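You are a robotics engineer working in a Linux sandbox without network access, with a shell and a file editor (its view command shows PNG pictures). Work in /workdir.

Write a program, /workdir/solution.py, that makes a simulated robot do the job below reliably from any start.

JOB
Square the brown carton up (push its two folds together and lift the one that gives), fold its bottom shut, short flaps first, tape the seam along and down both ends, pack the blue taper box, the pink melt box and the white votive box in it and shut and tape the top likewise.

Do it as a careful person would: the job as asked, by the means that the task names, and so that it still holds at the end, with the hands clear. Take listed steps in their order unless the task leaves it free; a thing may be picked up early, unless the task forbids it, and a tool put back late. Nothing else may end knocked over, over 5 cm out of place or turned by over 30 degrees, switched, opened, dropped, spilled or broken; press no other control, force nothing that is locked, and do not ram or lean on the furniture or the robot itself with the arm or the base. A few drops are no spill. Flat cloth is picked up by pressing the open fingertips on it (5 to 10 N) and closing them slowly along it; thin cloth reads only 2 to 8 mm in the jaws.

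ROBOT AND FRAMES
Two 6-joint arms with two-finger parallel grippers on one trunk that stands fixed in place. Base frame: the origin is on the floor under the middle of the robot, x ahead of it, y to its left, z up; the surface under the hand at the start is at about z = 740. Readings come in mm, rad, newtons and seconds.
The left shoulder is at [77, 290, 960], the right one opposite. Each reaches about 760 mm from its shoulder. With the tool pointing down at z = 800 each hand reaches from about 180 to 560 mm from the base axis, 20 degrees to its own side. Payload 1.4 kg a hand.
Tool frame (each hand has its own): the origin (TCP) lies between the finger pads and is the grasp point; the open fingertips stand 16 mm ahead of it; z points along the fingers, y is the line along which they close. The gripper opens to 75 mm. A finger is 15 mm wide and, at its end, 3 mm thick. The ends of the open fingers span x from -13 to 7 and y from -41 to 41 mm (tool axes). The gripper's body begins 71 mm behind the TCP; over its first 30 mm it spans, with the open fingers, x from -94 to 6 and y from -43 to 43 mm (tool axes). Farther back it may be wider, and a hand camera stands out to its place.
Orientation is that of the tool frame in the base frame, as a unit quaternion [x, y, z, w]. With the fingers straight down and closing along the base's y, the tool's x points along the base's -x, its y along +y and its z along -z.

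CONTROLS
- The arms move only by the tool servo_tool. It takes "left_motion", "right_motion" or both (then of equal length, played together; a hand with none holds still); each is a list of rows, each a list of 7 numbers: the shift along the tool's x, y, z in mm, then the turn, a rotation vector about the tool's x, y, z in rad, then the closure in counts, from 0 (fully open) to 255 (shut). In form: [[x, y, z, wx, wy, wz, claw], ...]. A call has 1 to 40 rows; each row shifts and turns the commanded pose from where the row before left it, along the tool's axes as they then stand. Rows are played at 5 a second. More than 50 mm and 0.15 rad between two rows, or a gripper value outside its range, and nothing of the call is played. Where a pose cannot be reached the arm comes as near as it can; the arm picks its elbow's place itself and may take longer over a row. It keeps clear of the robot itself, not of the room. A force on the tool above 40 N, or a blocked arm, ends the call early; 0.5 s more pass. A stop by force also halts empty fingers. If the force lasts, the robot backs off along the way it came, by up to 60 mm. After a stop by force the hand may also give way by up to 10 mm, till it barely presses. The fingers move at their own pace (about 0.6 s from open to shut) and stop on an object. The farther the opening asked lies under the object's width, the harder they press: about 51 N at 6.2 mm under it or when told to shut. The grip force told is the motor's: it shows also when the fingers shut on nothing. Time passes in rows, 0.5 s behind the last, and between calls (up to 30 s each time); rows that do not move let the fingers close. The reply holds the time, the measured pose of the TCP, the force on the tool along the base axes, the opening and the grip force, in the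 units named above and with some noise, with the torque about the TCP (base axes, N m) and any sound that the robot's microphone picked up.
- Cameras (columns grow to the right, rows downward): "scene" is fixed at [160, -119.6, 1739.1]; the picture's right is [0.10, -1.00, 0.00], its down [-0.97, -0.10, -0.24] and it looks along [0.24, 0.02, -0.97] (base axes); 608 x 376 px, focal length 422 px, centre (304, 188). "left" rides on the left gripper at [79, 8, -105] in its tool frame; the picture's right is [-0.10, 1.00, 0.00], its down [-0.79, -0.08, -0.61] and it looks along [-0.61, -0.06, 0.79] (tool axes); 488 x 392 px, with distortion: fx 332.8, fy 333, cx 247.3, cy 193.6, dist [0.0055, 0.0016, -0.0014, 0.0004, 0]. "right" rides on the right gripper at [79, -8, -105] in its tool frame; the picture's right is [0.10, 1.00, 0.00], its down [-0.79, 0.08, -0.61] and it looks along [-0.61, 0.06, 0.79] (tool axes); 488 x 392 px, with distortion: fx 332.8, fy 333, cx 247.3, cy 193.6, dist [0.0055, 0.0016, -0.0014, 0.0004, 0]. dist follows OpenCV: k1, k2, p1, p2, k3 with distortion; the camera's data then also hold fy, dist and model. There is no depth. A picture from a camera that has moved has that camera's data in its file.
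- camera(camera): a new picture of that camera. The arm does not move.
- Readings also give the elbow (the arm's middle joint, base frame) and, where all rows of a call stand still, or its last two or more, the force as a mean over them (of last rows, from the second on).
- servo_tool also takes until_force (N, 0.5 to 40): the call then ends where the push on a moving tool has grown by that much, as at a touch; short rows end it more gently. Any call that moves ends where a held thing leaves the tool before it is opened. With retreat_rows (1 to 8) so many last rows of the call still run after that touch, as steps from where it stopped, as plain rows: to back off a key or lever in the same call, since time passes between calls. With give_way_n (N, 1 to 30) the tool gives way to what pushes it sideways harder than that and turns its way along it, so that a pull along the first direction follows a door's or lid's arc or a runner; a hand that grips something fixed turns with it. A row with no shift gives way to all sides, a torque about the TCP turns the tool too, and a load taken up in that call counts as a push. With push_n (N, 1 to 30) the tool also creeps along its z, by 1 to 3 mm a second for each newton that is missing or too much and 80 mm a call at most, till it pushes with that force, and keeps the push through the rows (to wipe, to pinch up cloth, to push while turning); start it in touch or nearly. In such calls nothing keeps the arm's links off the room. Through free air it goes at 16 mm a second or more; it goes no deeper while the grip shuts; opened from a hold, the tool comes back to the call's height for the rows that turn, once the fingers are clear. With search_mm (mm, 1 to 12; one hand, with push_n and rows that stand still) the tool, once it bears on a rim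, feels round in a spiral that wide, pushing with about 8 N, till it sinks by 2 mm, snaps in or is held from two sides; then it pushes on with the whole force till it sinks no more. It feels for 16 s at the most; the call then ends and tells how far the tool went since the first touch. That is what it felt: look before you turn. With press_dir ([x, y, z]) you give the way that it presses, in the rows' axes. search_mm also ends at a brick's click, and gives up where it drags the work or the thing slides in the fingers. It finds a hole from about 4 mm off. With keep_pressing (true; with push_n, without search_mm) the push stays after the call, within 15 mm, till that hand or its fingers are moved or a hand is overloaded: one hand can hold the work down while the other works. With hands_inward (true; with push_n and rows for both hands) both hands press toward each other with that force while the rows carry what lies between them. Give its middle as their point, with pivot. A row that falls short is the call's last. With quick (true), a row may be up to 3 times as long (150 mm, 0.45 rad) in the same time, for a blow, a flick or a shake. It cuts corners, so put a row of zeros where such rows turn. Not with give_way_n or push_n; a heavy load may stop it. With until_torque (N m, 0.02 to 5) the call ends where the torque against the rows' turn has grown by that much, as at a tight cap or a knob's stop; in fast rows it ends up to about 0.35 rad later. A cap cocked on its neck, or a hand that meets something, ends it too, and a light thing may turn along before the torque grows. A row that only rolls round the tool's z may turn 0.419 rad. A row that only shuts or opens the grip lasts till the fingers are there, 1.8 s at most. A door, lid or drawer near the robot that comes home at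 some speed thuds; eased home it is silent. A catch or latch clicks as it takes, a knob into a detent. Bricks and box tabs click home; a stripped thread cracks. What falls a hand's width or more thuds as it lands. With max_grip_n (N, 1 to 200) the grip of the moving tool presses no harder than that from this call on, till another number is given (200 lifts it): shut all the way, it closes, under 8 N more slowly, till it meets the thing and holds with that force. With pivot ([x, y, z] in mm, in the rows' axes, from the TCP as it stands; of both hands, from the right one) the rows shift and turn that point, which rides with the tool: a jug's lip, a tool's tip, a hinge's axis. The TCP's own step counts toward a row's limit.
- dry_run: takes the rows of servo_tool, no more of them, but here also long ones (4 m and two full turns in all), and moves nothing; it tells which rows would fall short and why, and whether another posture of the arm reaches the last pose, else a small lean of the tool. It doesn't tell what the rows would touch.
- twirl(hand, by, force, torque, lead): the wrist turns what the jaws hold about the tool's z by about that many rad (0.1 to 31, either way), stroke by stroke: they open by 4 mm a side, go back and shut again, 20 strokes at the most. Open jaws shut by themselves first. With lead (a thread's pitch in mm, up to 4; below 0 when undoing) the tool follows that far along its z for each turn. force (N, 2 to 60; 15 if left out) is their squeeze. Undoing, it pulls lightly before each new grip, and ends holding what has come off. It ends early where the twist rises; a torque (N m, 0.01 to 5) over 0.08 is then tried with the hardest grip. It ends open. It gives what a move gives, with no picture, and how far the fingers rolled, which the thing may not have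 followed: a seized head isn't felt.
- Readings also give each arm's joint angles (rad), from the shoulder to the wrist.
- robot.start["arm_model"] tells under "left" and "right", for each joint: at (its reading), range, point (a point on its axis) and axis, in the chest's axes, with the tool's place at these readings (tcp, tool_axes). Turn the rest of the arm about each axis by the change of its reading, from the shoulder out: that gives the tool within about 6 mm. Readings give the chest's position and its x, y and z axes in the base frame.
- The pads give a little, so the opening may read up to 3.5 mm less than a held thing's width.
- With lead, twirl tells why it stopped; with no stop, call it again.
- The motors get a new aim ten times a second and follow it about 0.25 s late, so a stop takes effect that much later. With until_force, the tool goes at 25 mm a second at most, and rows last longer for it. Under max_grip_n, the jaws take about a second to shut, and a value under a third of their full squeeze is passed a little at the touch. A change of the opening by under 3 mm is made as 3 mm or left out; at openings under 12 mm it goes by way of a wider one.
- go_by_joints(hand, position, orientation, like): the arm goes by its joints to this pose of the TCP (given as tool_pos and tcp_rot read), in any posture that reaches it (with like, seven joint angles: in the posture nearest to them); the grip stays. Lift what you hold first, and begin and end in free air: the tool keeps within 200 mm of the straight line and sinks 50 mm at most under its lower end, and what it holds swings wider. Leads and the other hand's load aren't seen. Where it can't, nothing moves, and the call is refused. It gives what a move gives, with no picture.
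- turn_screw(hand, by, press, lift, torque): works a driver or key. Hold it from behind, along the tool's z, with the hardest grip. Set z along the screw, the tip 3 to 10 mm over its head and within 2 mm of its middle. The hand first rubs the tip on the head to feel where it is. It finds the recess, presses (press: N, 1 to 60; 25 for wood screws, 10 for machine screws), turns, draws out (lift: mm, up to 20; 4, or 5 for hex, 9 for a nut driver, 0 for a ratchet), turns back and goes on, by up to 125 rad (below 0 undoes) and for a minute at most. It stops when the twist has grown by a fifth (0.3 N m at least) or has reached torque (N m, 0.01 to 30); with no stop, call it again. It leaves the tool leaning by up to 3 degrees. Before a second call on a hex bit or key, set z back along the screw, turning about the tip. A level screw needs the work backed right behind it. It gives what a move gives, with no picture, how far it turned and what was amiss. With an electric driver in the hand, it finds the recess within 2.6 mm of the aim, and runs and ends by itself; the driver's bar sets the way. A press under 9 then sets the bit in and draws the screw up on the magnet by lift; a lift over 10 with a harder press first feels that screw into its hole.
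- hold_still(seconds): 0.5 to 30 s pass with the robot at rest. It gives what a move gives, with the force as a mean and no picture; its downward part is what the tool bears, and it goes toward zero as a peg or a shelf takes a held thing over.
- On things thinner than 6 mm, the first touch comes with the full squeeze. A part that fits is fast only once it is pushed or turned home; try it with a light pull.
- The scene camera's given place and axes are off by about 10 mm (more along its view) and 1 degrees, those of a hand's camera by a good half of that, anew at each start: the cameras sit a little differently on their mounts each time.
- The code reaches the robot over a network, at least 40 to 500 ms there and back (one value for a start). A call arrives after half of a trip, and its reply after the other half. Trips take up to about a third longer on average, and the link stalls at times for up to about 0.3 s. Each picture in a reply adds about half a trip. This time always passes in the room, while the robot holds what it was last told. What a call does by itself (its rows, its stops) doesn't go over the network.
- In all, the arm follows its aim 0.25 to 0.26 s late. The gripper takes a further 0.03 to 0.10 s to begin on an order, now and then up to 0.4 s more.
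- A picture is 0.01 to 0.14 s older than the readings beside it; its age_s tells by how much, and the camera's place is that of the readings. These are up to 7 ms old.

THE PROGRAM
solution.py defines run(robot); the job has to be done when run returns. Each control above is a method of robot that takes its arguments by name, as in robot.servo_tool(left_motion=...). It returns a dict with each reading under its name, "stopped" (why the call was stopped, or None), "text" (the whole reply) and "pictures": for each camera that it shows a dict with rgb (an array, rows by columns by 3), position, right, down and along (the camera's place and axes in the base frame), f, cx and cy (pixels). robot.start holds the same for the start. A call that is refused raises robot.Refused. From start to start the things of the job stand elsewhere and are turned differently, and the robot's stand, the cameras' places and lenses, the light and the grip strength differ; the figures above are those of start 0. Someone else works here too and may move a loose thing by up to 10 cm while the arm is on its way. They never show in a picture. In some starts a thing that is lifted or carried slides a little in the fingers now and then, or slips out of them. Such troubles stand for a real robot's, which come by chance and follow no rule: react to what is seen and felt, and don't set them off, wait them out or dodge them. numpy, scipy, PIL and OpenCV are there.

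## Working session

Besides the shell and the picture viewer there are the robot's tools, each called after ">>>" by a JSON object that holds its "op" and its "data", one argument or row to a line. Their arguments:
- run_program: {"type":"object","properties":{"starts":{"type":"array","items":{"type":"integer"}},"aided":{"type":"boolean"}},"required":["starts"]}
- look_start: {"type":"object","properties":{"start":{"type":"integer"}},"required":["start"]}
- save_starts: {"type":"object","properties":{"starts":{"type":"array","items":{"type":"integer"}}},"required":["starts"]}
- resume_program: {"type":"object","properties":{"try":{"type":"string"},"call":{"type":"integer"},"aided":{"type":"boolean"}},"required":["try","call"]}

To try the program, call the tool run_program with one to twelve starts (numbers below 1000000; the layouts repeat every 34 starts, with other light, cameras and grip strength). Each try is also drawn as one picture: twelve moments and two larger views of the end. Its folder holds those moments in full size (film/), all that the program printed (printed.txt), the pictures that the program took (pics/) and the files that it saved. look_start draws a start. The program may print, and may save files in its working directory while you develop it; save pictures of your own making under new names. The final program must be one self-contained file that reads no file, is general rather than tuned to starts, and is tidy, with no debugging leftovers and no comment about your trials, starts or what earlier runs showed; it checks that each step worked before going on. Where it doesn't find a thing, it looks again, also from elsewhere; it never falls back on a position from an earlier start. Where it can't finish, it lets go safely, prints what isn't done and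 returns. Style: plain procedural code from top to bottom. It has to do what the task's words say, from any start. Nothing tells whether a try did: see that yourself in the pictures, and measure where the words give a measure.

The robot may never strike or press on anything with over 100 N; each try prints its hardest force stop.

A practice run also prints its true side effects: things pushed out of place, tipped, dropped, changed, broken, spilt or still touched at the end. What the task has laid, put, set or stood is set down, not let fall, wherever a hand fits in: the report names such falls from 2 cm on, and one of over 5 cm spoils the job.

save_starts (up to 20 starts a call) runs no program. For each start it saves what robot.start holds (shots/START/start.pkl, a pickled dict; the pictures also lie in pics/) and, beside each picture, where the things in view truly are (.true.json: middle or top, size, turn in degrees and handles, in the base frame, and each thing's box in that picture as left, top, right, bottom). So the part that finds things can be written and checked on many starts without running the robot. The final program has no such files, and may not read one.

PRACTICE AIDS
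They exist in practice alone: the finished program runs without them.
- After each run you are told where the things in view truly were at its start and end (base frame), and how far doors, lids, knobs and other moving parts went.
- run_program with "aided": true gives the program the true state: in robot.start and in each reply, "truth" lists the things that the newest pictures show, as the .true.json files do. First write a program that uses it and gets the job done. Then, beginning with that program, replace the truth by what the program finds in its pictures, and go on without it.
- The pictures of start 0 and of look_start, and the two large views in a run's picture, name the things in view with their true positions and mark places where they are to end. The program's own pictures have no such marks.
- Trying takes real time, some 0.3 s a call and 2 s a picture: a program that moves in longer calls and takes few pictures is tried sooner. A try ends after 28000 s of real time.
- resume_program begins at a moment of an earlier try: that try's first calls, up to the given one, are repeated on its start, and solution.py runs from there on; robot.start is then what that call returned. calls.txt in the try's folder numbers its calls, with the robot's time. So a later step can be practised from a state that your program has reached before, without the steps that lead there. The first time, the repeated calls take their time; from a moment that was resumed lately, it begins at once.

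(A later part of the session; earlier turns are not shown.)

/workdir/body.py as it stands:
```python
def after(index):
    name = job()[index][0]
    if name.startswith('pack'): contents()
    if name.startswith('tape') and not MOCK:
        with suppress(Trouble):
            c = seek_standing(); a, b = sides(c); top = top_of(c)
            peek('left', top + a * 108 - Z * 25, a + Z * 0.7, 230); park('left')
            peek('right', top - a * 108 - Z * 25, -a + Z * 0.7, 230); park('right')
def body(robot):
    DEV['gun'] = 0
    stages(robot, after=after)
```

View /workdir/view/m.png

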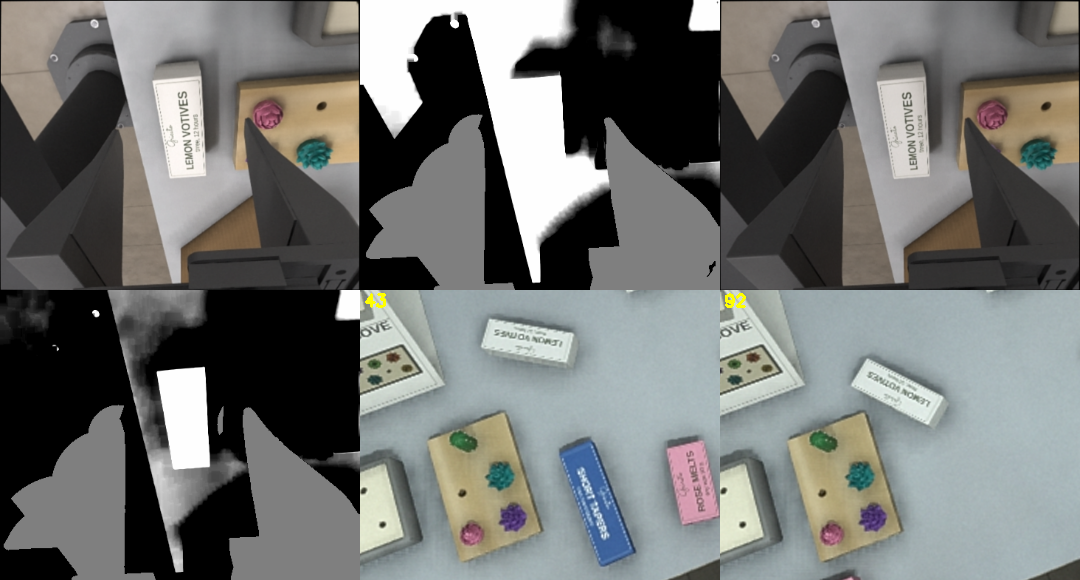

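```bash
cd /workdir; wc -l src/*.py body.py; cat mk.sh mm.sh; cat src/a_motion.py
```

```text
  479 src/a_motion.py
  214 src/b_vision.py
  110 src/b_vision2.py
   64 src/b_vision3.py
  492 src/c_steps.py
  279 src/d_job.py
  108 src/dev.py
   89 src/dev2.py
   11 body.py
 1846 total
cat src/a_motion.py src/b_*.py src/c_steps.py src/d_*.py src/dev.py src/dev2.py body.py > solution.py && if [ -n "$1" ]; then python mock.py "$@" | grep -E 'MOCK|Trouble|Error|CHECK|!!|GAVE' | cut -c1-${W:-260} | tail -${T:-24}; fi
sh mk.sh; for s in "$@"; do (python mock.py $s | grep -E 'MOCK|Trouble|Error|CHECK|!!|GAVE' | grep -vE "apart 2[0-4] .*tape_seam|margin [-]?[0-3] miss 0" | cut -c1-330 | uniq -f2 > /tmp/m$s.txt) & done; wait; for s in "$@"; do echo "-- $s"; cat /tmp/m$s.txt; done
"""Squares up a carton, tapes its bottom, packs three boxes into it and tapes its top.

Lengths are in mm, angles in degrees (joint readings in rad) and forces in newtons.
"""
import math
from contextlib import suppress
from functools import partial
from itertools import product

import cv2
import numpy as np
from scipy.optimize import least_squares
from scipy.spatial.transform import Rotation

HANDS = ('left', 'right')
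X, Y, Z = np.eye(3)
TABLE = 740.0

LINK = {}   # the robot, its newest readings and what it has heard
ARM = {}    # for each hand: its kinematic model
HAND = {}   # for each hand: what it was last told and what it holds
ROOM = {}   # what has been found in the room


class Trouble(Exception):
    """A step did not work."""


def check(good, complaint):
    if not good:
        raise Trouble(complaint)


# ---------------------------------------------------------------- geometry

def vec(*values):
    return np.array(values, float)


def cos(degrees):
    return math.cos(math.radians(degrees))


def sin(degrees):
    return math.sin(math.radians(degrees))


def norm(v):
    return float(np.linalg.norm(v))


def unit(v):
    return np.asarray(v, float) / norm(v)


def level(point):
    """The place on the table under a point."""
    return vec(point[0], point[1], TABLE)


def heading(degrees):
    return vec(cos(degrees), sin(degrees), 0)


def bearing(v):
    return math.degrees(math.atan2(v[1], v[0]))


def wrap(degrees, period=360):
    return (degrees + period / 2) % period - period / 2


def frame(z, x):
    """Axes with the given z, and with x as near the given one as it can be."""
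    z = unit(z)
    x = unit(x - z * (x @ z))
    return np.column_stack([x, np.cross(z, x), z])


def matrix(turn):
    return cv2.Rodrigues(np.asarray(turn, float))[0]


def rotvec(R):
    return Rotation.from_matrix(R).as_rotvec()


def about(axis, degrees):
    return matrix(unit(axis) * math.radians(degrees))


def between(a, b, share):
    return a[0] + (b[0] - a[0]) * share, a[1] @ matrix(rotvec(a[1].T @ b[1]) * share)


def steps(a, b, shift, turn):
    """How many steps of at most this shift and turn (rad) lead from one pose to another."""
    return max(1, math.ceil(max(norm(a[0] - b[0]) / shift, norm(rotvec(a[1].T @ b[1])) / turn) - 1e-6))


# ---------------------------------------------------------------- kinematics

JOINTS = [0, 1, 3, 4, 5, 6]
TCP = np.zeros(3)                                         # the grasp point, tool frame
TIP = vec(-3, 0, 16)                                      # middle of the fingertips, tool frame
STIFFNESS = vec(80, 80, 80, 10, 10, 10)                   # of the joints, N m / rad
FRICTION = vec(0.58, 0.78, 0.64, 0.22, 0.19, 0.16)        # of unloaded joints, N m
BINDING = vec(0.16, 0.16, 0.16, 0.03, 0.03, 0.03)         # share of a joint's load that adds to its friction
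SAG = 0.04                                                # share of the arm's weight that the motors leave unborne
EXACT = np.zeros(15)   # an arm's errors: of its six joints, of its base's place, of its camera's place and turn


def load_arms(start):
    chest = vec(*start['chest position'])
    for hand in HANDS:
        model = start['arm_model'][hand]
        ARM[hand] = dict(at=np.array(model['at'])[JOINTS], range=np.array(model['range'])[JOINTS],
                         points=np.array(model['point'])[JOINTS] + chest,
                         axes=np.array([unit(a) for a in np.array(model['axis'])[JOINTS]]),
                         p=vec(*model['tcp']) + chest, R=np.array(model['tool_axes']).T, errors=EXACT)
        HAND[hand] = dict(claw=0, load=None, held=[])
        anchor(hand)


def forward(hand, q, errors=None):
    """Tool position, tool axes, joint points and joint axes where the joints read q."""
    arm = ARM[hand]
    errors = arm['errors'] if errors is None else errors
    R, shift, points, axes = np.eye(3), errors[6:9], [], []
    for point, axis, angle in zip(arm['points'], arm['axes'], q + np.radians(errors[:6]) - arm['at']):
        points.append(R @ point + shift)
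        axes.append(R @ axis)
        R = R @ matrix(axis * angle)
        shift = points[-1] - R @ point
    return R @ arm['p'] + shift, R @ arm['R'], np.array(points), np.array(axes)


def inverse(hand, p, R, q, rounds=40):
    """Joint angles near q that reach a pose, and by how much they miss it."""
    low, high = ARM[hand]['range'].T
    for _ in range(rounds):
        now, axes_now, points, axes = forward(hand, q)
        miss = np.r_[p - now, 200 * rotvec(R @ axes_now.T)]
        if norm(miss) < 0.1:
            break
        slope = np.vstack([np.cross(axes, now - points).T, 200 * axes.T])
        change = np.linalg.solve(slope.T @ slope + 30 * np.eye(6), slope.T @ miss)
        q = np.clip(q + change * min(1, 0.4 / np.abs(change).max()), low + 0.02, high - 0.02)
    return q, norm(miss)


def shoulder(hand):
    return ARM[hand]['points'][0]


def facing(hand, p, roll=0.0):
    """Joint angles with the arm turned toward a point and the hand pointing down."""
    turn = math.radians(bearing(p - shoulder(hand))) * ARM[hand]['axes'][0][2]
    return vec(turn, 0.4, 1.4, 1.0, math.pi / 2, roll)


def best_posture(hand, point, R, on, weights, margin):
    """Joint angles, clear of their limits, that bring the tool's point `on` to `point` in axes near R."""
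    low, high = ARM[hand]['range'].T
    low, high = low + np.radians(margin + vec(0, 0, 14, 0, 0, 0)), high - math.radians(margin)
    weigh = 40 * np.diag(weights) @ R.T

    def miss(q):
        p, axes = forward(hand, q)[:2]
        return np.r_[p + axes @ on - point, weigh @ rotvec(axes @ R.T)]

    def slope(q):
        p, tool_axes, points, axes = forward(hand, q)
        return np.vstack([np.cross(axes, p + tool_axes @ on - points).T, weigh @ axes.T])

    return least_squares(miss, facing(hand, point), slope, (low, high), xtol=1e-3, ftol=1e-4, max_nfev=60).x


def nearest(hand, point, R, on=TIP, weights=(1, 1, 1), margin=8):
    """The axes nearest to R in which the arm brings the tool's point `on` to `point`."""
    return forward(hand, best_posture(hand, point, R, on, weights, margin))[1]


def posture(hand, p, R):
    """Joint angles that reach a pose, or None."""
    for roll in (0, -1.5, 1.5, None):
        start = best_posture(hand, p, R, TCP, (3, 3, 3), 2) if roll is None else facing(hand, p, roll)
        q, miss = inverse(hand, p, R, start, 30)
        if miss < 3:
            return q
    return None


# ---------------------------------------------------------------- motion

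def call(control, **arguments):
    reply = getattr(LINK['robot'], control)(**arguments)
    if 'left_tool_pos' in reply:
        LINK['now'] = reply
    LINK['heard'] += str(reply.get('heard', ''))
    return reply


def joints(hand):
    return np.array(LINK['now'][hand + '_joint angles'])[JOINTS]


def reading(hand):
    now = LINK['now']
    return joints(hand), vec(*now[hand + '_tool_pos']), Rotation.from_quat(now[hand + '_tcp_rot']).as_matrix()


def corrected(hand, q, p, R, errors=None):
    """Where the tool truly is at these readings."""
    read, true = forward(hand, q, EXACT), forward(hand, q, errors)
    return p + true[0] - read[0], true[1] @ read[1].T @ R


def pose(hand):
    return corrected(hand, *reading(hand))


def place(hand, on=TIP):
    p, R = pose(hand)
    return p + R @ on


def opening(hand):
    return LINK['now'][hand + '_gripper_width']


def claw(gap):
    return round(255 * (1 - gap / 75))


def way(point, R, force=None, gap=None, on=TIP):
    """A waypoint: the tool's point `on` lies at `point` and pushes with `force`, the jaws `gap` apart."""
    return point - R @ on, R, None if gap is None else claw(gap), None if force is None else (force, on)


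def leads(hand, q, push):
    """How far the soft joints have to be led to bear their load and to push, and how much farther to move."""
    p, R, points, axes = forward(hand, q)
    weight, torque = np.zeros(6), np.zeros(6)
    for last, middle, force in ((2, points[1:3].mean(axis=0), 13), (3, points[2:4].mean(axis=0), 10),
                                (6, p + R @ vec(-35, 0, -140), 15)):
        weight[:last] += np.cross(axes, middle - points)[:last, 2] * force / 1000
    for burden in (HAND[hand]['load'], push):
        if burden is not None:
            torque += np.cross(axes, p + R @ burden[1] - points) @ burden[0] / 1000
    return (torque + SAG * weight) / STIFFNESS, (FRICTION + BINDING * np.abs(weight + torque)) / STIFFNESS


def anchor(hand):
    """Makes the pose that the arm reads its commanded pose, from which all later rows count."""
    q, p, R = reading(hand)
    with suppress(LINK['robot'].Refused):
        call('go_by_joints', hand=hand, position=p.tolist(), orientation=Rotation.from_matrix(R).as_quat().tolist(),
             like=LINK['now'][hand + '_joint angles'])
    HAND[hand].update(told=q, aim=(p, R), push=None)
    adopt(hand)


def adopt(hand, normals=(), on=TIP):
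    """Lets the next move start from where the hand has got to, so that it makes up what is missing.

    Along the normals of what the point `on` presses against, the goal stays, and so does the force.
    """
    state = HAND[hand]
    p, R = pose(hand)
    for normal in normals:
        p = p + normal * (normal @ (state['goal'][0] + state['goal'][1] @ on - p - R @ on))
    q = inverse(hand, p, R, joints(hand))[0]
    lead, friction = leads(hand, q, state['push'])
    trail = np.clip((state['told'] - q - lead) / friction, -1, 1)
    state.update(goal=(p, R), q=q, trail=trail, extra=state['told'] - q - lead - friction * trail)


def blend(a, b, share):
    if a is None and b is None:
        return None
    a, b = a or (0 * b[0], b[1]), b or (0 * a[0], a[1])
    return a[0] + (b[0] - a[0]) * share, a[1] + (b[1] - a[1]) * share


def advance(hand, last, goal, **changes):
    """The state in which the hand is at a goal near the last one."""
    q, miss = inverse(hand, *goal, last['q'])
    check(miss < 20, 'a pose is out of reach')
    state = dict(last, goal=goal, q=q, trail=np.clip(last['trail'] + (q - last['q']) / 0.002, -1, 1), **changes)
    lead, friction = leads(hand, q, state['push'])
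    low, high = ARM[hand]['range'].T
    told = np.clip(q + lead + friction * state['trail'] + state['extra'], low + 0.005, high - 0.005)
    return dict(state, told=told, aim=forward(hand, told, EXACT)[:2])


def plan(ways, shift, turn, swing, free):
    """The states that the hands pass through, one for each row."""
    states = {hand: [dict(HAND[hand])] for hand in ways}
    for index in range(len(next(iter(ways.values())))):
        starts = {hand: states[hand][-1] for hand in ways}
        ends = {hand: (*ways[hand][index], None, None)[:4] for hand in ways}
        count = max(steps(starts[hand]['goal'], ends[hand], shift, turn) for hand in ways)
        if swing:
            arcs = {hand: posture(hand, *ends[hand][:2]) for hand in ways}
            check(all(q is not None for q in arcs.values()), 'a pose is out of reach')
            count = max(count, *(int(np.abs(arcs[hand] - starts[hand]['q']).max() / (1.3 * turn)) for hand in ways))
        for share in np.arange(1, count + 1) / count:
            news = {}
            for hand in ways:
                start, (_, _, jaws, push) = starts[hand], ends[hand]
                if swing:
                    goal = forward(hand, start['q'] + (arcs[hand] - start['q']) * share)[:2]
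                else:
                    goal = between(start['goal'], ends[hand], share)
                news[hand] = advance(hand, states[hand][-1], goal, push=blend(start['push'], push, share),
                                     extra=start['extra'] * (1 - share * free), claw=start['claw'] if jaws is None else jaws)
            parts = max(steps(states[hand][-1]['aim'], news[hand]['aim'], 48, 0.145) for hand in ways)
            for hand, new in news.items():
                aim = states[hand][-1]['aim']
                states[hand] += [dict(new, aim=between(aim, new['aim'], (k + 1) / parts)) for k in range(parts)]
    return states


def row(a, b, jaws):
    return [*(a[1].T @ (b[0] - a[0])).tolist(), *rotvec(a[1].T @ b[1]).tolist(), jaws]


def servo(**arguments):
    reply = call('servo_tool', **arguments)
    if reply['stopped'] or 'out of reach' in reply['text']:
        for hand in HANDS:
            anchor(hand)
        raise Trouble(reply['stopped'] or 'a move fell short')


def play(ways, shift=30, turn=0.11, rest=1, swing=False, free=False, **options):
    """Plays each hand's waypoints, in straight lines or (swing) by the joints, and rests for some rows."""
    states = plan(ways, shift, turn, swing, free)
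    for hand in ways:
        states[hand] += states[hand][-1:] * rest
    for first in range(0, len(states[hand]) - 1, 40):
        rows = {}
        for hand in ways:
            part = states[hand][first:first + 41]
            rows[hand + '_motion'] = [row(a['aim'], b['aim'], b['claw']) for a, b in zip(part, part[1:])]
            HAND[hand] = dict(part[-1])
        servo(**rows, **options)


def press_on(ways, **options):
    """Like play, but from where the hands are: what holds them up meets more force with every call."""
    for hand in ways:
        adopt(hand)
    play(ways, **options)


def move(ways, **options):
    """Like play, but through free air: it drops the force that was built up before."""
    press_on(ways, free=True, **options)


def grip(hand, gap, force=200):
    """Works the jaws in place and gives their opening."""
    HAND[hand]['claw'] = claw(gap)
    servo(**{hand + '_motion': [[0] * 6 + [claw(gap)]] * 3}, max_grip_n=force)
    return opening(hand)


def let_go(hand, gap):
    HAND[hand].update(load=None, held=[])
    grip(hand, gap)


def lift_off(hand, rise):
    """Raises the hand straight up."""
    point, R = place(hand), pose(hand)[1]
    move({hand: [way(point + Z * up, nearest(hand, point + Z * up, R)) for up in (rise / 3, rise * 2 / 3, rise)]})


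# ---------------------------------------------------------------- ways through free air

FINGER = [(-3, 0, 8, 10), (-15, 3, -20, 22), (-15, 12, -55, 25), (-50, 12, -60, 25), (-80, 15, -62, 20)]
PALM = [(-44, 0, -110, 45), (-44, 0, -170, 45), (40, 0, -120, 12), (93, 0, -118, 22)]


def balls(hand, q, gap=None):
    """Middles and radii of balls that fill the hand, what it holds and the arm."""
    p, R, points, _ = forward(hand, q)
    half = (75 * (1 - HAND[hand]['claw'] / 255) if gap is None else gap) / 2
    fingers = [(x, side * (half + y), z, r) for side in (-1, 1) for x, y, z, r in FINGER]
    tool = np.array(fingers + PALM + HAND[hand]['held'], float)
    links = [points[k] + (points[k + 1] - points[k]) * share for k in (1, 2) for share in (0.3, 0.55, 0.8, 1)]
    return np.vstack([p + tool[:, :3] @ R.T, links, points[4]]), np.r_[tool[:, 3], [45] * 9]


def clearance(hand, q, gap=None):
    """How far the arm stays from the table, the other arm, the robot's shelf and the carton."""
    middles, radii = balls(hand, q, gap)
    other = HANDS[hand == 'left']
    others, sizes = balls(other, HAND[other]['q'])
    room = np.minimum(middles[:, 2] - TABLE, (np.linalg.norm(middles[:, None] - others, axis=2) - sizes).min(axis=1))
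    for middle, along, half, top in [(vec(60, 0, 0), X, (100, 500), 870), *ROOM.get('blocks', [])]:
        offset = middles - middle
        out = np.column_stack([np.abs(offset @ along) - half[0], np.abs(offset @ np.cross(Z, along)) - half[1],
                               middles[:, 2] - top])
        room = np.minimum(room, np.linalg.norm(np.maximum(out, 0), axis=1) + np.minimum(out.max(axis=1), 0))
    return (room - radii).min()


def raised(hand, q, rise):
    """Joint angles that hold the tool higher up, turned as little as may be."""
    p, R = forward(hand, q)[:2]
    up, miss = inverse(hand, p + Z * rise, R, q, 15)
    if miss < 1 and up[2] > min(q[2], 0.6) - 0.01 and abs(up[3]) < max(1.42, abs(q[3]) + 0.01):
        return up
    up = q.copy()
    for _ in range(12):
        now, _, points, axes = forward(hand, up)
        slope = np.cross(axes, now - points).T[:, :3]
        up[:3] += 0.7 * np.linalg.solve(slope.T @ slope + 100 * np.eye(3), slope.T @ (p + Z * rise - now))
        up[2] = max(up[2], min(q[2], 0.6))
    low, high = ARM[hand]['range'].T
    return np.clip(up, low + 0.05, high - 0.05)


def free_rises(hand, q):
    """The postures straight above q, by their rise, from the first that is clear of everything."""
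    above = {rise: raised(hand, q, rise) for rise in range(0, 281, 40)}
    room = {rise: min(clearance(hand, up), 5) for rise, up in above.items()}
    return {rise: up for rise, up in above.items() if rise >= max(room, key=room.get)}


def route(hand, end):
    """Waypoints that lead up, over and down to a pose."""
    first, last = joints(hand), posture(hand, *end[:2])
    check(last is not None, 'a pose is out of reach')
    ups, downs = (free_rises(hand, q) for q in (first, last))
    spare = [clearance(hand, q) - 3 for q in (first, last)]
    low = [forward(hand, q)[0][2] - 3 for q in (first, last)]
    best = None
    for up, down in sorted(((a, b) for a in ups for b in downs), key=sum):
        worst = 0
        for share in np.linspace(0, 1, 17):
            q = ups[up] + (downs[down] - ups[up]) * share
            need = min(25, spare[0] + 100 * share + up, spare[1] + 100 * (1 - share) + down)
            height = min(TABLE + 130, low[0] + 900 * share + up, low[1] + 900 * (1 - share) + down)
            worst = min(worst, clearance(hand, q) - need, forward(hand, q)[0][2] - height)
            if best is not None and worst <= best[0]:
                break
        if best is None or worst > best[0]:
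            best = worst, [forward(hand, q)[:2] for q, rise in ((ups[up], up), (downs[down], down)) if rise]
        if worst >= 0:
            break
    return best[1] + [end]


def travel(hand, end):
    """Goes through free air to a waypoint."""
    path = route(hand, end)
    try:
        move({hand: path}, swing=True)
    except Trouble:
        check(HAND[hand]['load'] is None, 'the %s hand was held up with its load' % hand)
        park(hand)
        move({hand: route(hand, end)}, swing=True)


def park(*hands):
    """Turns the arms aside, out of the scene camera's view of the table."""
    ways = {}
    for hand in hands or HANDS:
        out = heading(90 if hand == 'left' else -100)
        end = level(shoulder(hand)) + out * 290 + Z * 300, frame(out * sin(20) - Z * cos(20), -out)
        if norm(pose(hand)[0] - end[0]) > 40:
            ways[hand] = route(hand, end)
    count = max(map(len, ways.values()), default=0)
    if ways:
        move({hand: path + path[-1:] * (count - len(path)) for hand, path in ways.items()}, shift=45, turn=0.13, rest=0, swing=True)
```

```bash
cd /workdir; cat src/b_vision.py src/b_vision2.py src/b_vision3.py
```

```text
# ---------------------------------------------------------------- pictures

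def shoot(name):
    """A new picture with its camera's data."""
    view = call('camera', camera=name)['pictures'][name]
    image = np.asarray(view['rgb'], np.float32)
    lens = np.array([[view['f'], 0, view['cx']], [0, view.get('fy', view['f']), view['cy']], [0, 0, 1]])
    if any(view.get('dist', ())):
        image = cv2.undistort(image, lens, vec(*view['dist']))
    given = vec(*view['position']), np.column_stack([view['right'], view['down'], view['along']])
    camera = dict(name=name, image=image, lens=lens, given=given, reading=reading(name) if name in HANDS else None)
    camera = placed(camera, ARM[name]['errors'] if name in HANDS else ROOM.get('scene errors', EXACT))
    camera['tint'] = tints(camera)
    return dict(camera, shown=1 - arms_in(camera))


def placed(camera, errors):
    """The camera where it truly is, with these errors of its mount and of its arm."""
    spot, axes = camera['given']
    shift, turn = errors[-6:-3], matrix(np.radians(errors[-3:]))
    if camera['name'] not in HANDS:
        return dict(camera, place=spot + shift, axes=turn @ axes)
    q, p, R = camera['reading']
    true_p, true_R = corrected(camera['name'], q, p, R, errors)
    return dict(camera, place=true_p + true_R @ (R.T @ (spot - p) + shift), axes=true_R @ turn @ R.T @ axes)


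def project(camera, points):
    rays = (np.asarray(points, float) - camera['place']) @ camera['axes'] @ camera['lens'].T
    return rays[..., :2] / np.maximum(rays[..., 2:], 1)


def overhead(camera, image, middle, half, step):
    """The camera turned to look straight down on a square about a point, with `step` mm to a pixel."""
    size, axes = int(2 * half / step) + 1, np.diag([1.0, -1.0, -1.0])
    ray = (middle - camera['place']) @ axes
    lens = np.array([[ray[2], 0, half - ray[0]], [0, ray[2], half - ray[1]], [0, 0, step]]) / step
    warp = lens @ axes @ camera['axes'] @ np.linalg.inv(camera['lens'])
    return dict(place=camera['place'], axes=axes, lens=lens, image=cv2.warpPerspective(image, warp, (size, size)))


def outline(camera, solids):
    """A mask of what some convex solids, each given by its corners, cover in the picture."""
    mask = np.zeros(camera['image'].shape[:2], np.uint8)
    for corners in solids:
        pixels = np.clip(project(camera, corners) * 16, -1e5, 1e5).round().astype(np.int32)
        cv2.fillConvexPoly(mask, cv2.convexHull(pixels), 1, shift=4)
    return mask


def widened(mask, pixels):
    return cv2.dilate(mask, cv2.getStructuringElement(cv2.MORPH_ELLIPSE, (2 * pixels + 1,) * 2))


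def tones(rgb):
    """Logarithms of brightness, of red over green and of blue over green."""
    red, green, blue = np.moveaxis(np.log(rgb + 4), -1, 0)
    return np.stack([np.log(rgb.mean(axis=-1) + 4), red - green, blue - green], axis=-1)


def tints(camera):
    """The picture's tones, counted from the table's light grey."""
    values = tones(overhead(camera, camera['image'], vec(500, 0, TABLE), 560, 8)['image']).reshape(-1, 3)
    values = values[(values[:, 0] > 4.2) & (np.abs(values[:, 1:]) < 0.2).all(axis=1)]
    grey = np.median(values, axis=0) if len(values) else vec(5, 0, 0)
    for width in (0.08, 0.05, 0.04, 0.04):
        weights = np.exp(-(((values - grey) / (6 * width, width, width)) ** 2).sum(axis=1))
        grey = (weights @ values + 1e-6 * grey) / (weights.sum() + 1e-6)
    return (tones(camera['image']) - grey).astype(np.float32)


TINTS = dict(card=(-0.4, 0.22, -0.33), blue=(-0.55, -0.41, 0.46), pink=(0.05, 0.38, 0.11), green=(-0.65, -0.47, -0.33),
             orange=(-0.45, 0.41, -0.72), wood=(0.1, 0.14, -0.3), dark=(-1.3, 0, 0), table=(0, 0, 0))


def likeness(tint, wanted, others):
    """From 1, where the picture has one of the wanted tints, to -1, where it has one of the others."""
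    def away(choices):
        return np.min([np.linalg.norm((tint - np.float32(c)) * np.float32([0.25, 1, 1]), axis=-1) for c in choices], axis=0)
    return np.clip((away(others) - away(wanted)) / 0.15, -1, 1)


def arms_in(camera):
    """A mask of what the arms hide."""
    masks = {hand: np.zeros(camera['image'].shape[:2], np.uint8) for hand in HANDS}
    for hand in HANDS:
        middles, radii = balls(hand, joints(hand), opening(hand))
        for middle, radius in zip(middles, radii):
            depth = (middle - camera['place']) @ camera['axes'][:, 2]
            if depth > radius:
                pixel = np.clip(project(camera, middle), -1e4, 1e4).astype(int).tolist()
                cv2.circle(masks[hand], pixel, int(camera['lens'][0, 0] * (radius + 8) / depth), 1, -1)
    if camera['name'] in HANDS:
        tint = cv2.blur(camera['tint'], (3, 3))
        dark = (np.linalg.norm(tint[..., 1:], axis=-1) < 0.16) & (tint[..., 0] < -0.55)
        masks[camera['name']] &= widened(cv2.erode(np.uint8(dark), np.ones((5, 5))), 5)
    return masks['left'] | masks['right']


def whiteness(tint, spread):
    """From 1, where the picture is brighter than the table about it, to -1; print does not count."""
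    grey = np.linalg.norm(tint[..., 1:], axis=-1)
    table = ((grey < 0.05) & (np.abs(tint[..., 0]) < 0.22)).astype(np.float32)
    around = cv2.blur(tint[..., 0] * table, (spread, spread)) / (cv2.blur(table, (spread, spread)) + 0.02)
    bright = cv2.morphologyEx(cv2.GaussianBlur(tint[..., 0], (3, 3), 0), cv2.MORPH_CLOSE, np.ones((spread // 60 * 2 + 3,) * 2))
    return np.clip(np.minimum((bright - around - 0.13) / 0.08, (0.19 - cv2.blur(grey, (3, 3))) / 0.05), -1, 1)


def signs(camera, colour):
    """From 1, where the picture shows this colour, over 0, where it is hidden, to -1."""
    if colour == 'white':
        return whiteness(camera['tint'], 201 if camera['name'] in HANDS else 101) * camera['shown']
    others = [tint for name, tint in TINTS.items() if name != colour and (name != 'wood' or camera['name'] == 'scene')]
    return likeness(camera['tint'], [TINTS[colour]], others) * camera['shown']


def locate(camera, evidence, shape, guess, reach, yaws, loose=(), rim=0.0):
    """The pose (x, y, yaw and what else is loose) in which a shape covers the evidence best, and how well it does.

    It is sought within `reach` of the guess, in the given turns from it; `rim` weighs a clear margin round it.
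    """
    def view(at, margin, step):
        corners = np.vstack(shape(*at))
        middle = (corners.min(axis=0) + corners.max(axis=0)) / 2
        plain = overhead(camera, evidence[:1, :1], middle, 0, 1)
        return overhead(camera, evidence, middle, np.linalg.norm(project(plain, corners), axis=1).max() + margin, step)

    def pattern(top, at, step):
        inside = outline(top, shape(*at))
        return inside * np.float32(1 + rim) - rim * widened(inside, round(12 / step)) if rim else inside

    guess = vec(*guess)
    wide, narrow, best = view(guess, reach + 16, 4), view(guess, 16, 4), (-np.inf, guess)
    for yaw in yaws:
        at = guess + np.eye(len(guess))[2] * yaw
        scores = cv2.matchTemplate(wide['image'], np.float32(pattern(narrow, at, 4)), cv2.TM_CCORR)
        _, score, _, spot = cv2.minMaxLoc(scores)
        at[:2] += (spot + narrow['lens'][:2, 2] - wide['lens'][:2, 2]) * (4, -4)
        best = max(best, (score, at), key=lambda pair: pair[0])

    def fitness(at):
        strain = sum(((value - usual) / give) ** 2 for value, usual, give in zip(at[3:], guess[3:], loose))
        return cv2.mean(top['image'] * pattern(top, at, step))[0] * top['image'].size * step ** 2 - 100 * strain

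    at = best[1]
    for step, strides in ((2, (8, 4, 2)), (0.8, (1, 0.5))):
        top = view(at, 30, step)
        score = fitness(at)
        for stride in strides:
            for _ in range(12):
                before, first = score, at
                for change in [*np.diag(vec(1, 1, 0.6, *[1] * len(loose)) * stride), None]:
                    change = at - first if change is None else change
                    for trial in (at + change, at - change):
                        if (value := fitness(trial)) > score:
                            at, score = trial, value
                            break
                if score == before:
                    break
    inside = outline(top, shape(*at))
    margin = widened(inside, 15) - widened(inside, 4)
    return at, (cv2.mean(top['image'], inside)[0], -cv2.mean(top['image'], margin)[0], score)


# ---------------------------------------------------------------- the shapes of things

LENGTH, WIDTH, DEPTH, FLAP, BOARD = 210.0, 150.0, 101.0, 75.0, 3.5
SIZES = {'blue': (165, 48, 26), 'pink': (105, 52, 34), 'white': (125, 44, 40)}
CUBE = np.array([(a, b, c) for a in (0, 1) for b in (0, 1) for c in (0, 1)], float)


def slab(corner, *edges):
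    return corner + CUBE @ np.array(edges)


def box_shape(name, x, y, yaw, low=0, base=TABLE):
    length, width, height = SIZES[name]
    along, across = heading(yaw) * length, heading(yaw + 90) * width
    return [slab(vec(x, y, base + low) - (along + across) / 2, along, across, Z * (height - low))]


def lying_shape(x, y, yaw, angle):
    """The carton on its side, opened by an angle; x and y are its middle when it is flat."""
    right, ahead = heading(yaw), heading(yaw + 90)
    fold, rise = vec(x, y, TABLE + BOARD) - right * (LENGTH + WIDTH) / 2, right * cos(angle) + Z * sin(angle)
    out, long, short = Z * cos(angle) - right * sin(angle), ahead * (DEPTH + 2 * FLAP), ahead * (DEPTH + 2 * FLAP - 2 * BOARD)
    return [slab(fold - long / 2, right * LENGTH, long, -Z * BOARD),
            slab(fold - long / 2 + rise * WIDTH, right * LENGTH, long, Z * BOARD),
            slab(fold - short / 2, rise * WIDTH, short, out * BOARD),
            slab(fold - short / 2 + right * LENGTH, rise * WIDTH, short, -out * BOARD)]


def standing_shape(rim, x, y, yaw, shear, *bends):
    """The carton's walls and upper flaps; these are bent in by their angles: near end, far end, near side, far side."""
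    along, across, solids = heading(yaw), heading(yaw + 90 + shear), []
    for bend, (out, side) in zip(bends, ((along * LENGTH, across * WIDTH), (-along * LENGTH, across * WIDTH),
                                         (across * WIDTH, along * LENGTH), (-across * WIDTH, along * LENGTH))):
        high = rim - TABLE - BOARD * (norm(side) < norm(out))
        normal, foot = unit(out - side * (side @ out) / (side @ side)), vec(x, y, TABLE) + (out - side) / 2
        solids += [slab(foot - unit(side) * 2, side + unit(side) * 4, Z * high, normal * BOARD),
                   slab(foot + Z * high + unit(side) * 3, side - unit(side) * 6, (Z * cos(bend) - normal * sin(bend)) * FLAP,
                        (normal * cos(bend) + Z * sin(bend)) * BOARD)]
    if rim < TABLE + DEPTH + FLAP / 2:
        solids.append(slab(vec(x, y, TABLE) - (along * LENGTH + across * WIDTH) / 2, along * LENGTH, across * WIDTH, Z))
    return solids


def gun_shape(x, y, yaw):
    """The tape gun's green hub and handle; x and y are the middle of the hub."""
    along, across = heading(yaw), heading(yaw + 90)
    hub = [vec(x, y, TABLE + 56) + heading(turn) * 37 for turn in range(0, 360, 15)]
    return [np.array(hub), slab(vec(x, y, TABLE + 12) - along * 191 - across * 38, along * 130, across * 22, Z * 34)]


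# ---------------------------------------------------------------- calibration

EYE, GAZE = vec(79, 0, -105), unit(vec(-0.49, 0, 0.88))   # a hand's camera, and a line just over its fingertips
APEX = vec(5, 0, 15)                                      # the end of the shut fingers as that camera sees it
ARM_SPREAD = vec(1.2, 0.8, 0.8, 3.5, 2.5, 1.3, 20, 20, 20, 3.5, 3.5, 3.5, 0.5, 0.5, 0.5)
SCENE_SPREAD = vec(7, 7, 12, 0.8, 0.8, 0.7)


def viewpoint(hand, target, distance, lean, turn):
    """A posture in which the hand's camera looks at a point, leaning by a vector and with its top toward a bearing."""
    R = frame(lean - Z, heading(turn)) @ frame(GAZE, X).T
    return best_posture(hand, target, R, EYE + GAZE * distance, (1, 1, 1), 8)


def viewpoints(hand, target, count):
    """Free postures, as unlike each other as may be, in which the hand's camera looks at a point."""
    out, found = bearing(target - shoulder(hand)), []
    for distance, side, turn in product((300, 420, 540), range(-120, 121, 30), (-110, -40, 40, 110)):
        if distance > 500 and len(found) > 3 * count:
            break
        q = viewpoint(hand, target, distance, heading(out + side) * distance / 520, out + 180 + turn)
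        p, R = forward(hand, q)[:2]
        aimed = unit(target - p - R @ EYE) @ R @ GAZE > cos(10)
        if aimed and p[0] < 540 and p[2] > TABLE + 100 and q[2] > 0.55 and q[1] > -0.5 and clearance(hand, q, 0) > 60:
            found.append(q)
    chosen = found[:1]
    while len(chosen) < min(count, len(found)):
        chosen.append(max(found, key=lambda q: min(norm((q - other) * (2, 1, 1, 1, 1.5, 0.6)) for other in chosen)))
    return sorted(chosen, key=lambda q: q[5])


def find_apex(cameras):
    """The pixel where the shut fingers end, from pictures of one hand's camera before changing backgrounds."""
    _, p, R = cameras[0]['reading']
    u, v = project(placed(cameras[0], EXACT), p + R @ APEX).astype(int)
    bright = np.percentile([camera['image'].mean(axis=2) for camera in cameras], 70, axis=0)
    window = cv2.GaussianBlur(bright, (3, 3), 0)[v - 40:v + 50, u - 50:u + 50]
    dark = window < (np.percentile(window[-15:], 8) + np.percentile(window[:15], 20)) / 2
    labels = cv2.connectedComponents(np.uint8(dark))[1]
    rows, columns = np.nonzero(labels == np.bincount(labels[-5:][dark[-5:]], minlength=1).argmax())
    return vec(columns[rows < rows.min() + 8].mean() + u - 50, rows.min() + v - 40)


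def find_edges(camera, evidence, solids, reach):
    """Points of the solids' outline, its normals there and the pixels where the evidence shows that edge cleanly."""
    covered, points, normals = outline(camera, solids), [], []
    for corners in solids:
        pixels = project(camera, corners)
        hull = cv2.convexHull(np.float32(pixels), returnPoints=False).ravel()
        for a, b in zip(hull, np.roll(hull, -1)):
            count = int(norm(corners[b] - corners[a]) / 12)
            for share in (np.arange(count) + 1) / (count + 1):
                points.append(corners[a] + (corners[b] - corners[a]) * share)
                normals.append(unit(pixels[b] - pixels[a])[::-1] * (1, -1))
    points, normals, offsets = np.array(points), np.array(normals), np.arange(-reach, reach + 0.1, 0.5)
    lines = np.float32(project(camera, points)[:, None] + normals[:, None] * offsets[:, None])
    profiles = cv2.remap(evidence, lines, None, cv2.INTER_LINEAR)
    outer = ~cv2.remap(covered, lines, None, cv2.INTER_NEAREST)[:, len(offsets) // 2 + 4].astype(bool)
    step = np.clip(np.cumsum(profiles, axis=1).argmax(axis=1), 6, len(offsets) - 8)
    near = np.take_along_axis(profiles, step[:, None] + np.arange(-6, 8), axis=1)
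    clean = outer & (near[:, :3].min(axis=1) > 0.4) & (near[:, -3:].max(axis=1) < -0.6)
    shift = offsets[step] + 0.25 + np.clip(near / 0.5, -1, 1).sum(axis=1) / 4
    return points[clean], normals[clean], (project(camera, points) + normals * shift[:, None])[clean]


def calibrate(cameras, flat):
    """Finds the errors of both arms and of all cameras from their pictures of the flat carton."""
    spread = np.r_[ARM_SPREAD, ARM_SPREAD, SCENE_SPREAD, 30, 30, 3]
    middle, solids = vec(*flat[:2], TABLE), lying_shape(*flat)
    own = {hand: [camera for camera in cameras if camera['name'] == hand] for hand in HANDS}
    apex = {hand: find_apex(own[hand]) for hand in HANDS}
    home = {hand: posture(hand, level(shoulder(hand)) + vec(390, 0, 36), frame(-Z, -X)) for hand in HANDS}

    def errors(x, name):
        return dict(left=x[:15], right=x[15:30], scene=x[30:36])[name]

    def from_carton(x, camera):
        """The camera, moved so that it sees the carton as the errors x have it."""
        camera, back = placed(camera, errors(x, camera['name'])), about(Z, -x[38])
        return dict(camera, place=middle + back @ (camera['place'] - middle - vec(*x[36:38], 0)), axes=back @ camera['axes'])

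    def gaps(x):
        return [((project(from_carton(x, camera), points) - pixels) * normals).sum(axis=1)
                for camera, (points, normals, pixels) in zip(cameras, edges)]

    def misfit(scaled, width):
        x, parts = scaled * spread, [scaled]
        parts += [np.arctan(gap / width) * width * 0.26 for gap in gaps(x)]
        for hand in HANDS:
            camera = placed(own[hand][0], errors(x, hand))
            p, R = corrected(hand, *camera['reading'], errors(x, hand))
            parts.append(np.arctan((project(camera, p + R @ APEX) - apex[hand]) / 12) * 18)
            parts.append((forward(hand, home[hand], errors(x, hand))[0] - forward(hand, home[hand], EXACT)[0]) / 4)
        return np.concatenate(parts)

    edges, x, evidences = [], 0 * spread, [signs(camera, 'card') for camera in cameras]
    for camera, evidence in zip(cameras, evidences):
        seen = locate(camera, evidence, lying_shape, flat, 60, (-6, 0, 6), (0.5,))[0]
        points, normals, pixels = find_edges(camera, evidence, lying_shape(*seen), 14)
        edges.append(((points - vec(*seen[:2], TABLE)) @ about(Z, seen[2] - flat[2]) + middle, normals, pixels))
    for width, reach in ((12, 22), (4, 12), (2, 8), (2, 8)):
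        x = least_squares(misfit, x / spread, args=(width,), max_nfev=8).x * spread
        edges = [find_edges(from_carton(x, camera), evidence, solids, reach) for camera, evidence in zip(cameras, evidences)]
    check(np.mean([np.sum(np.abs(gap) < 2.5) > 15 for gap in gaps(x)]) > 0.6, 'the pictures of the carton disagree')
    for hand in HANDS:
        ARM[hand]['errors'] = errors(x, hand)
        adopt(hand)
    ROOM['scene errors'] = errors(x, 'scene')


# ---------------------------------------------------------------- finding things

def find_flat(camera):
    guess = (480, -100, -90, 2)
    (x, y, yaw, angle), fit = locate(camera, signs(camera, 'card'), lying_shape, guess, 300, range(-90, 90, 6), (2,), 0.5)
    return dict(middle=vec(x, y, TABLE), yaw=yaw, open=2) if min(fit) > 0.3 else None


def find_lying(camera, flat):
    """The carton on its side, near where it lay, however far it is open."""
    evidence = signs(camera, 'card')
    fits = [locate(camera, evidence, lying_shape, (*flat['middle'][:2], flat['yaw'], angle), 110, range(-24, 25, 6), (30,), 0.5)
            for angle in (4, 40, 65, 88)]
    (x, y, yaw, angle), fit = max(fits, key=lambda found: found[1][2])
    return dict(middle=vec(x, y, TABLE), yaw=yaw, open=abs(angle)) if min(fit) > 0.2 else None


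def find_box(camera, name, near=(500, 100), reach=400):
    """A box on the table; its yaw points toward the left arm."""
    shape = partial(box_shape, name, low=39 * (name == 'white'))
    (x, y, yaw), fit = locate(camera, signs(camera, name), shape, (*near[:2], 0), reach, range(0, 180, 10), (), 0.7)
    toward = bearing(shoulder('left') - vec(x, y, 0))
    return dict(name=name, middle=vec(x, y, TABLE), yaw=toward + wrap(yaw - toward, 180)) if min(fit) > 0.25 else None


def find_gun(camera, near=(500, -300), reach=400):
    (x, y, yaw), fit = locate(camera, signs(camera, 'green'), gun_shape, (*near[:2], 0), reach, range(0, 360, 10), (), 0.5)
    return dict(middle=vec(x, y, TABLE), yaw=wrap(yaw)) if min(fit) > 0.3 else None


def find_standing(camera, carton):
    """The standing carton, near where it is expected and with its flaps as they are expected."""
    guess = (*carton['middle'][:2], carton['yaw'], carton['shear'], *carton['bends'])
    loose = (carton['give'], *(2 if bend in (0, 90) else 8 for bend in carton['bends']))
    at, fit = locate(camera, signs(camera, 'card'), partial(standing_shape, carton['rim']), guess, 120, range(-30, 31, 6), loose, 0.5)
    return dict(carton, middle=vec(*at[:2], TABLE), yaw=at[2], shear=at[3]) if min(fit) > 0.2 else None


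def seek(what, find, hand, spots):
    """Looks for a thing with the scene camera, and then with a hand's camera from above some spots."""
    park()
    found = find(shoot('scene'))
    for spot in spots:
        if not found:
            out = bearing(level(spot) - shoulder(hand))
            travel(hand, forward(hand, viewpoint(hand, level(spot), 480, heading(out) * 0.35, out + 180))[:2])
            found = find(shoot(hand))
    check(found, 'the %s was not found' % what)
    return found


def measure_table(camera, solids):
    """The table's front edge, and where other things than these solids begin on the left."""
    tint = cv2.blur(camera['tint'], (3, 3))
    bare = (np.linalg.norm(tint[..., 1:], axis=-1) < 0.06) & (tint[..., 0] > -0.45) & (tint[..., 0] < 0.2)
    known = camera['shown'] * (1 - widened(outline(camera, solids), 5))
    ground = overhead(camera, np.float32((2 * bare - 1) * known), vec(500, 0, TABLE), 480, 4)['image']
    x, y = np.meshgrid(np.arange(20, 981, 4), np.arange(480, -481, -4))
    rise = np.minimum(ground[:, 3:], -ground[:, :-3]).clip(0).sum(axis=0)
    front = x[0, np.argmax(np.convolve(rise, (1, 2, 1), 'same') * (np.abs(x[0, :-3] - 310) < 150))] + 6
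    taken = cv2.morphologyEx(np.uint8(ground < -0.5), cv2.MORPH_OPEN, np.ones((7, 7))) > 0
    return front, y[taken & (x > front + 60) & (x < front + 290) & (y > 0)].min(initial=480)
```

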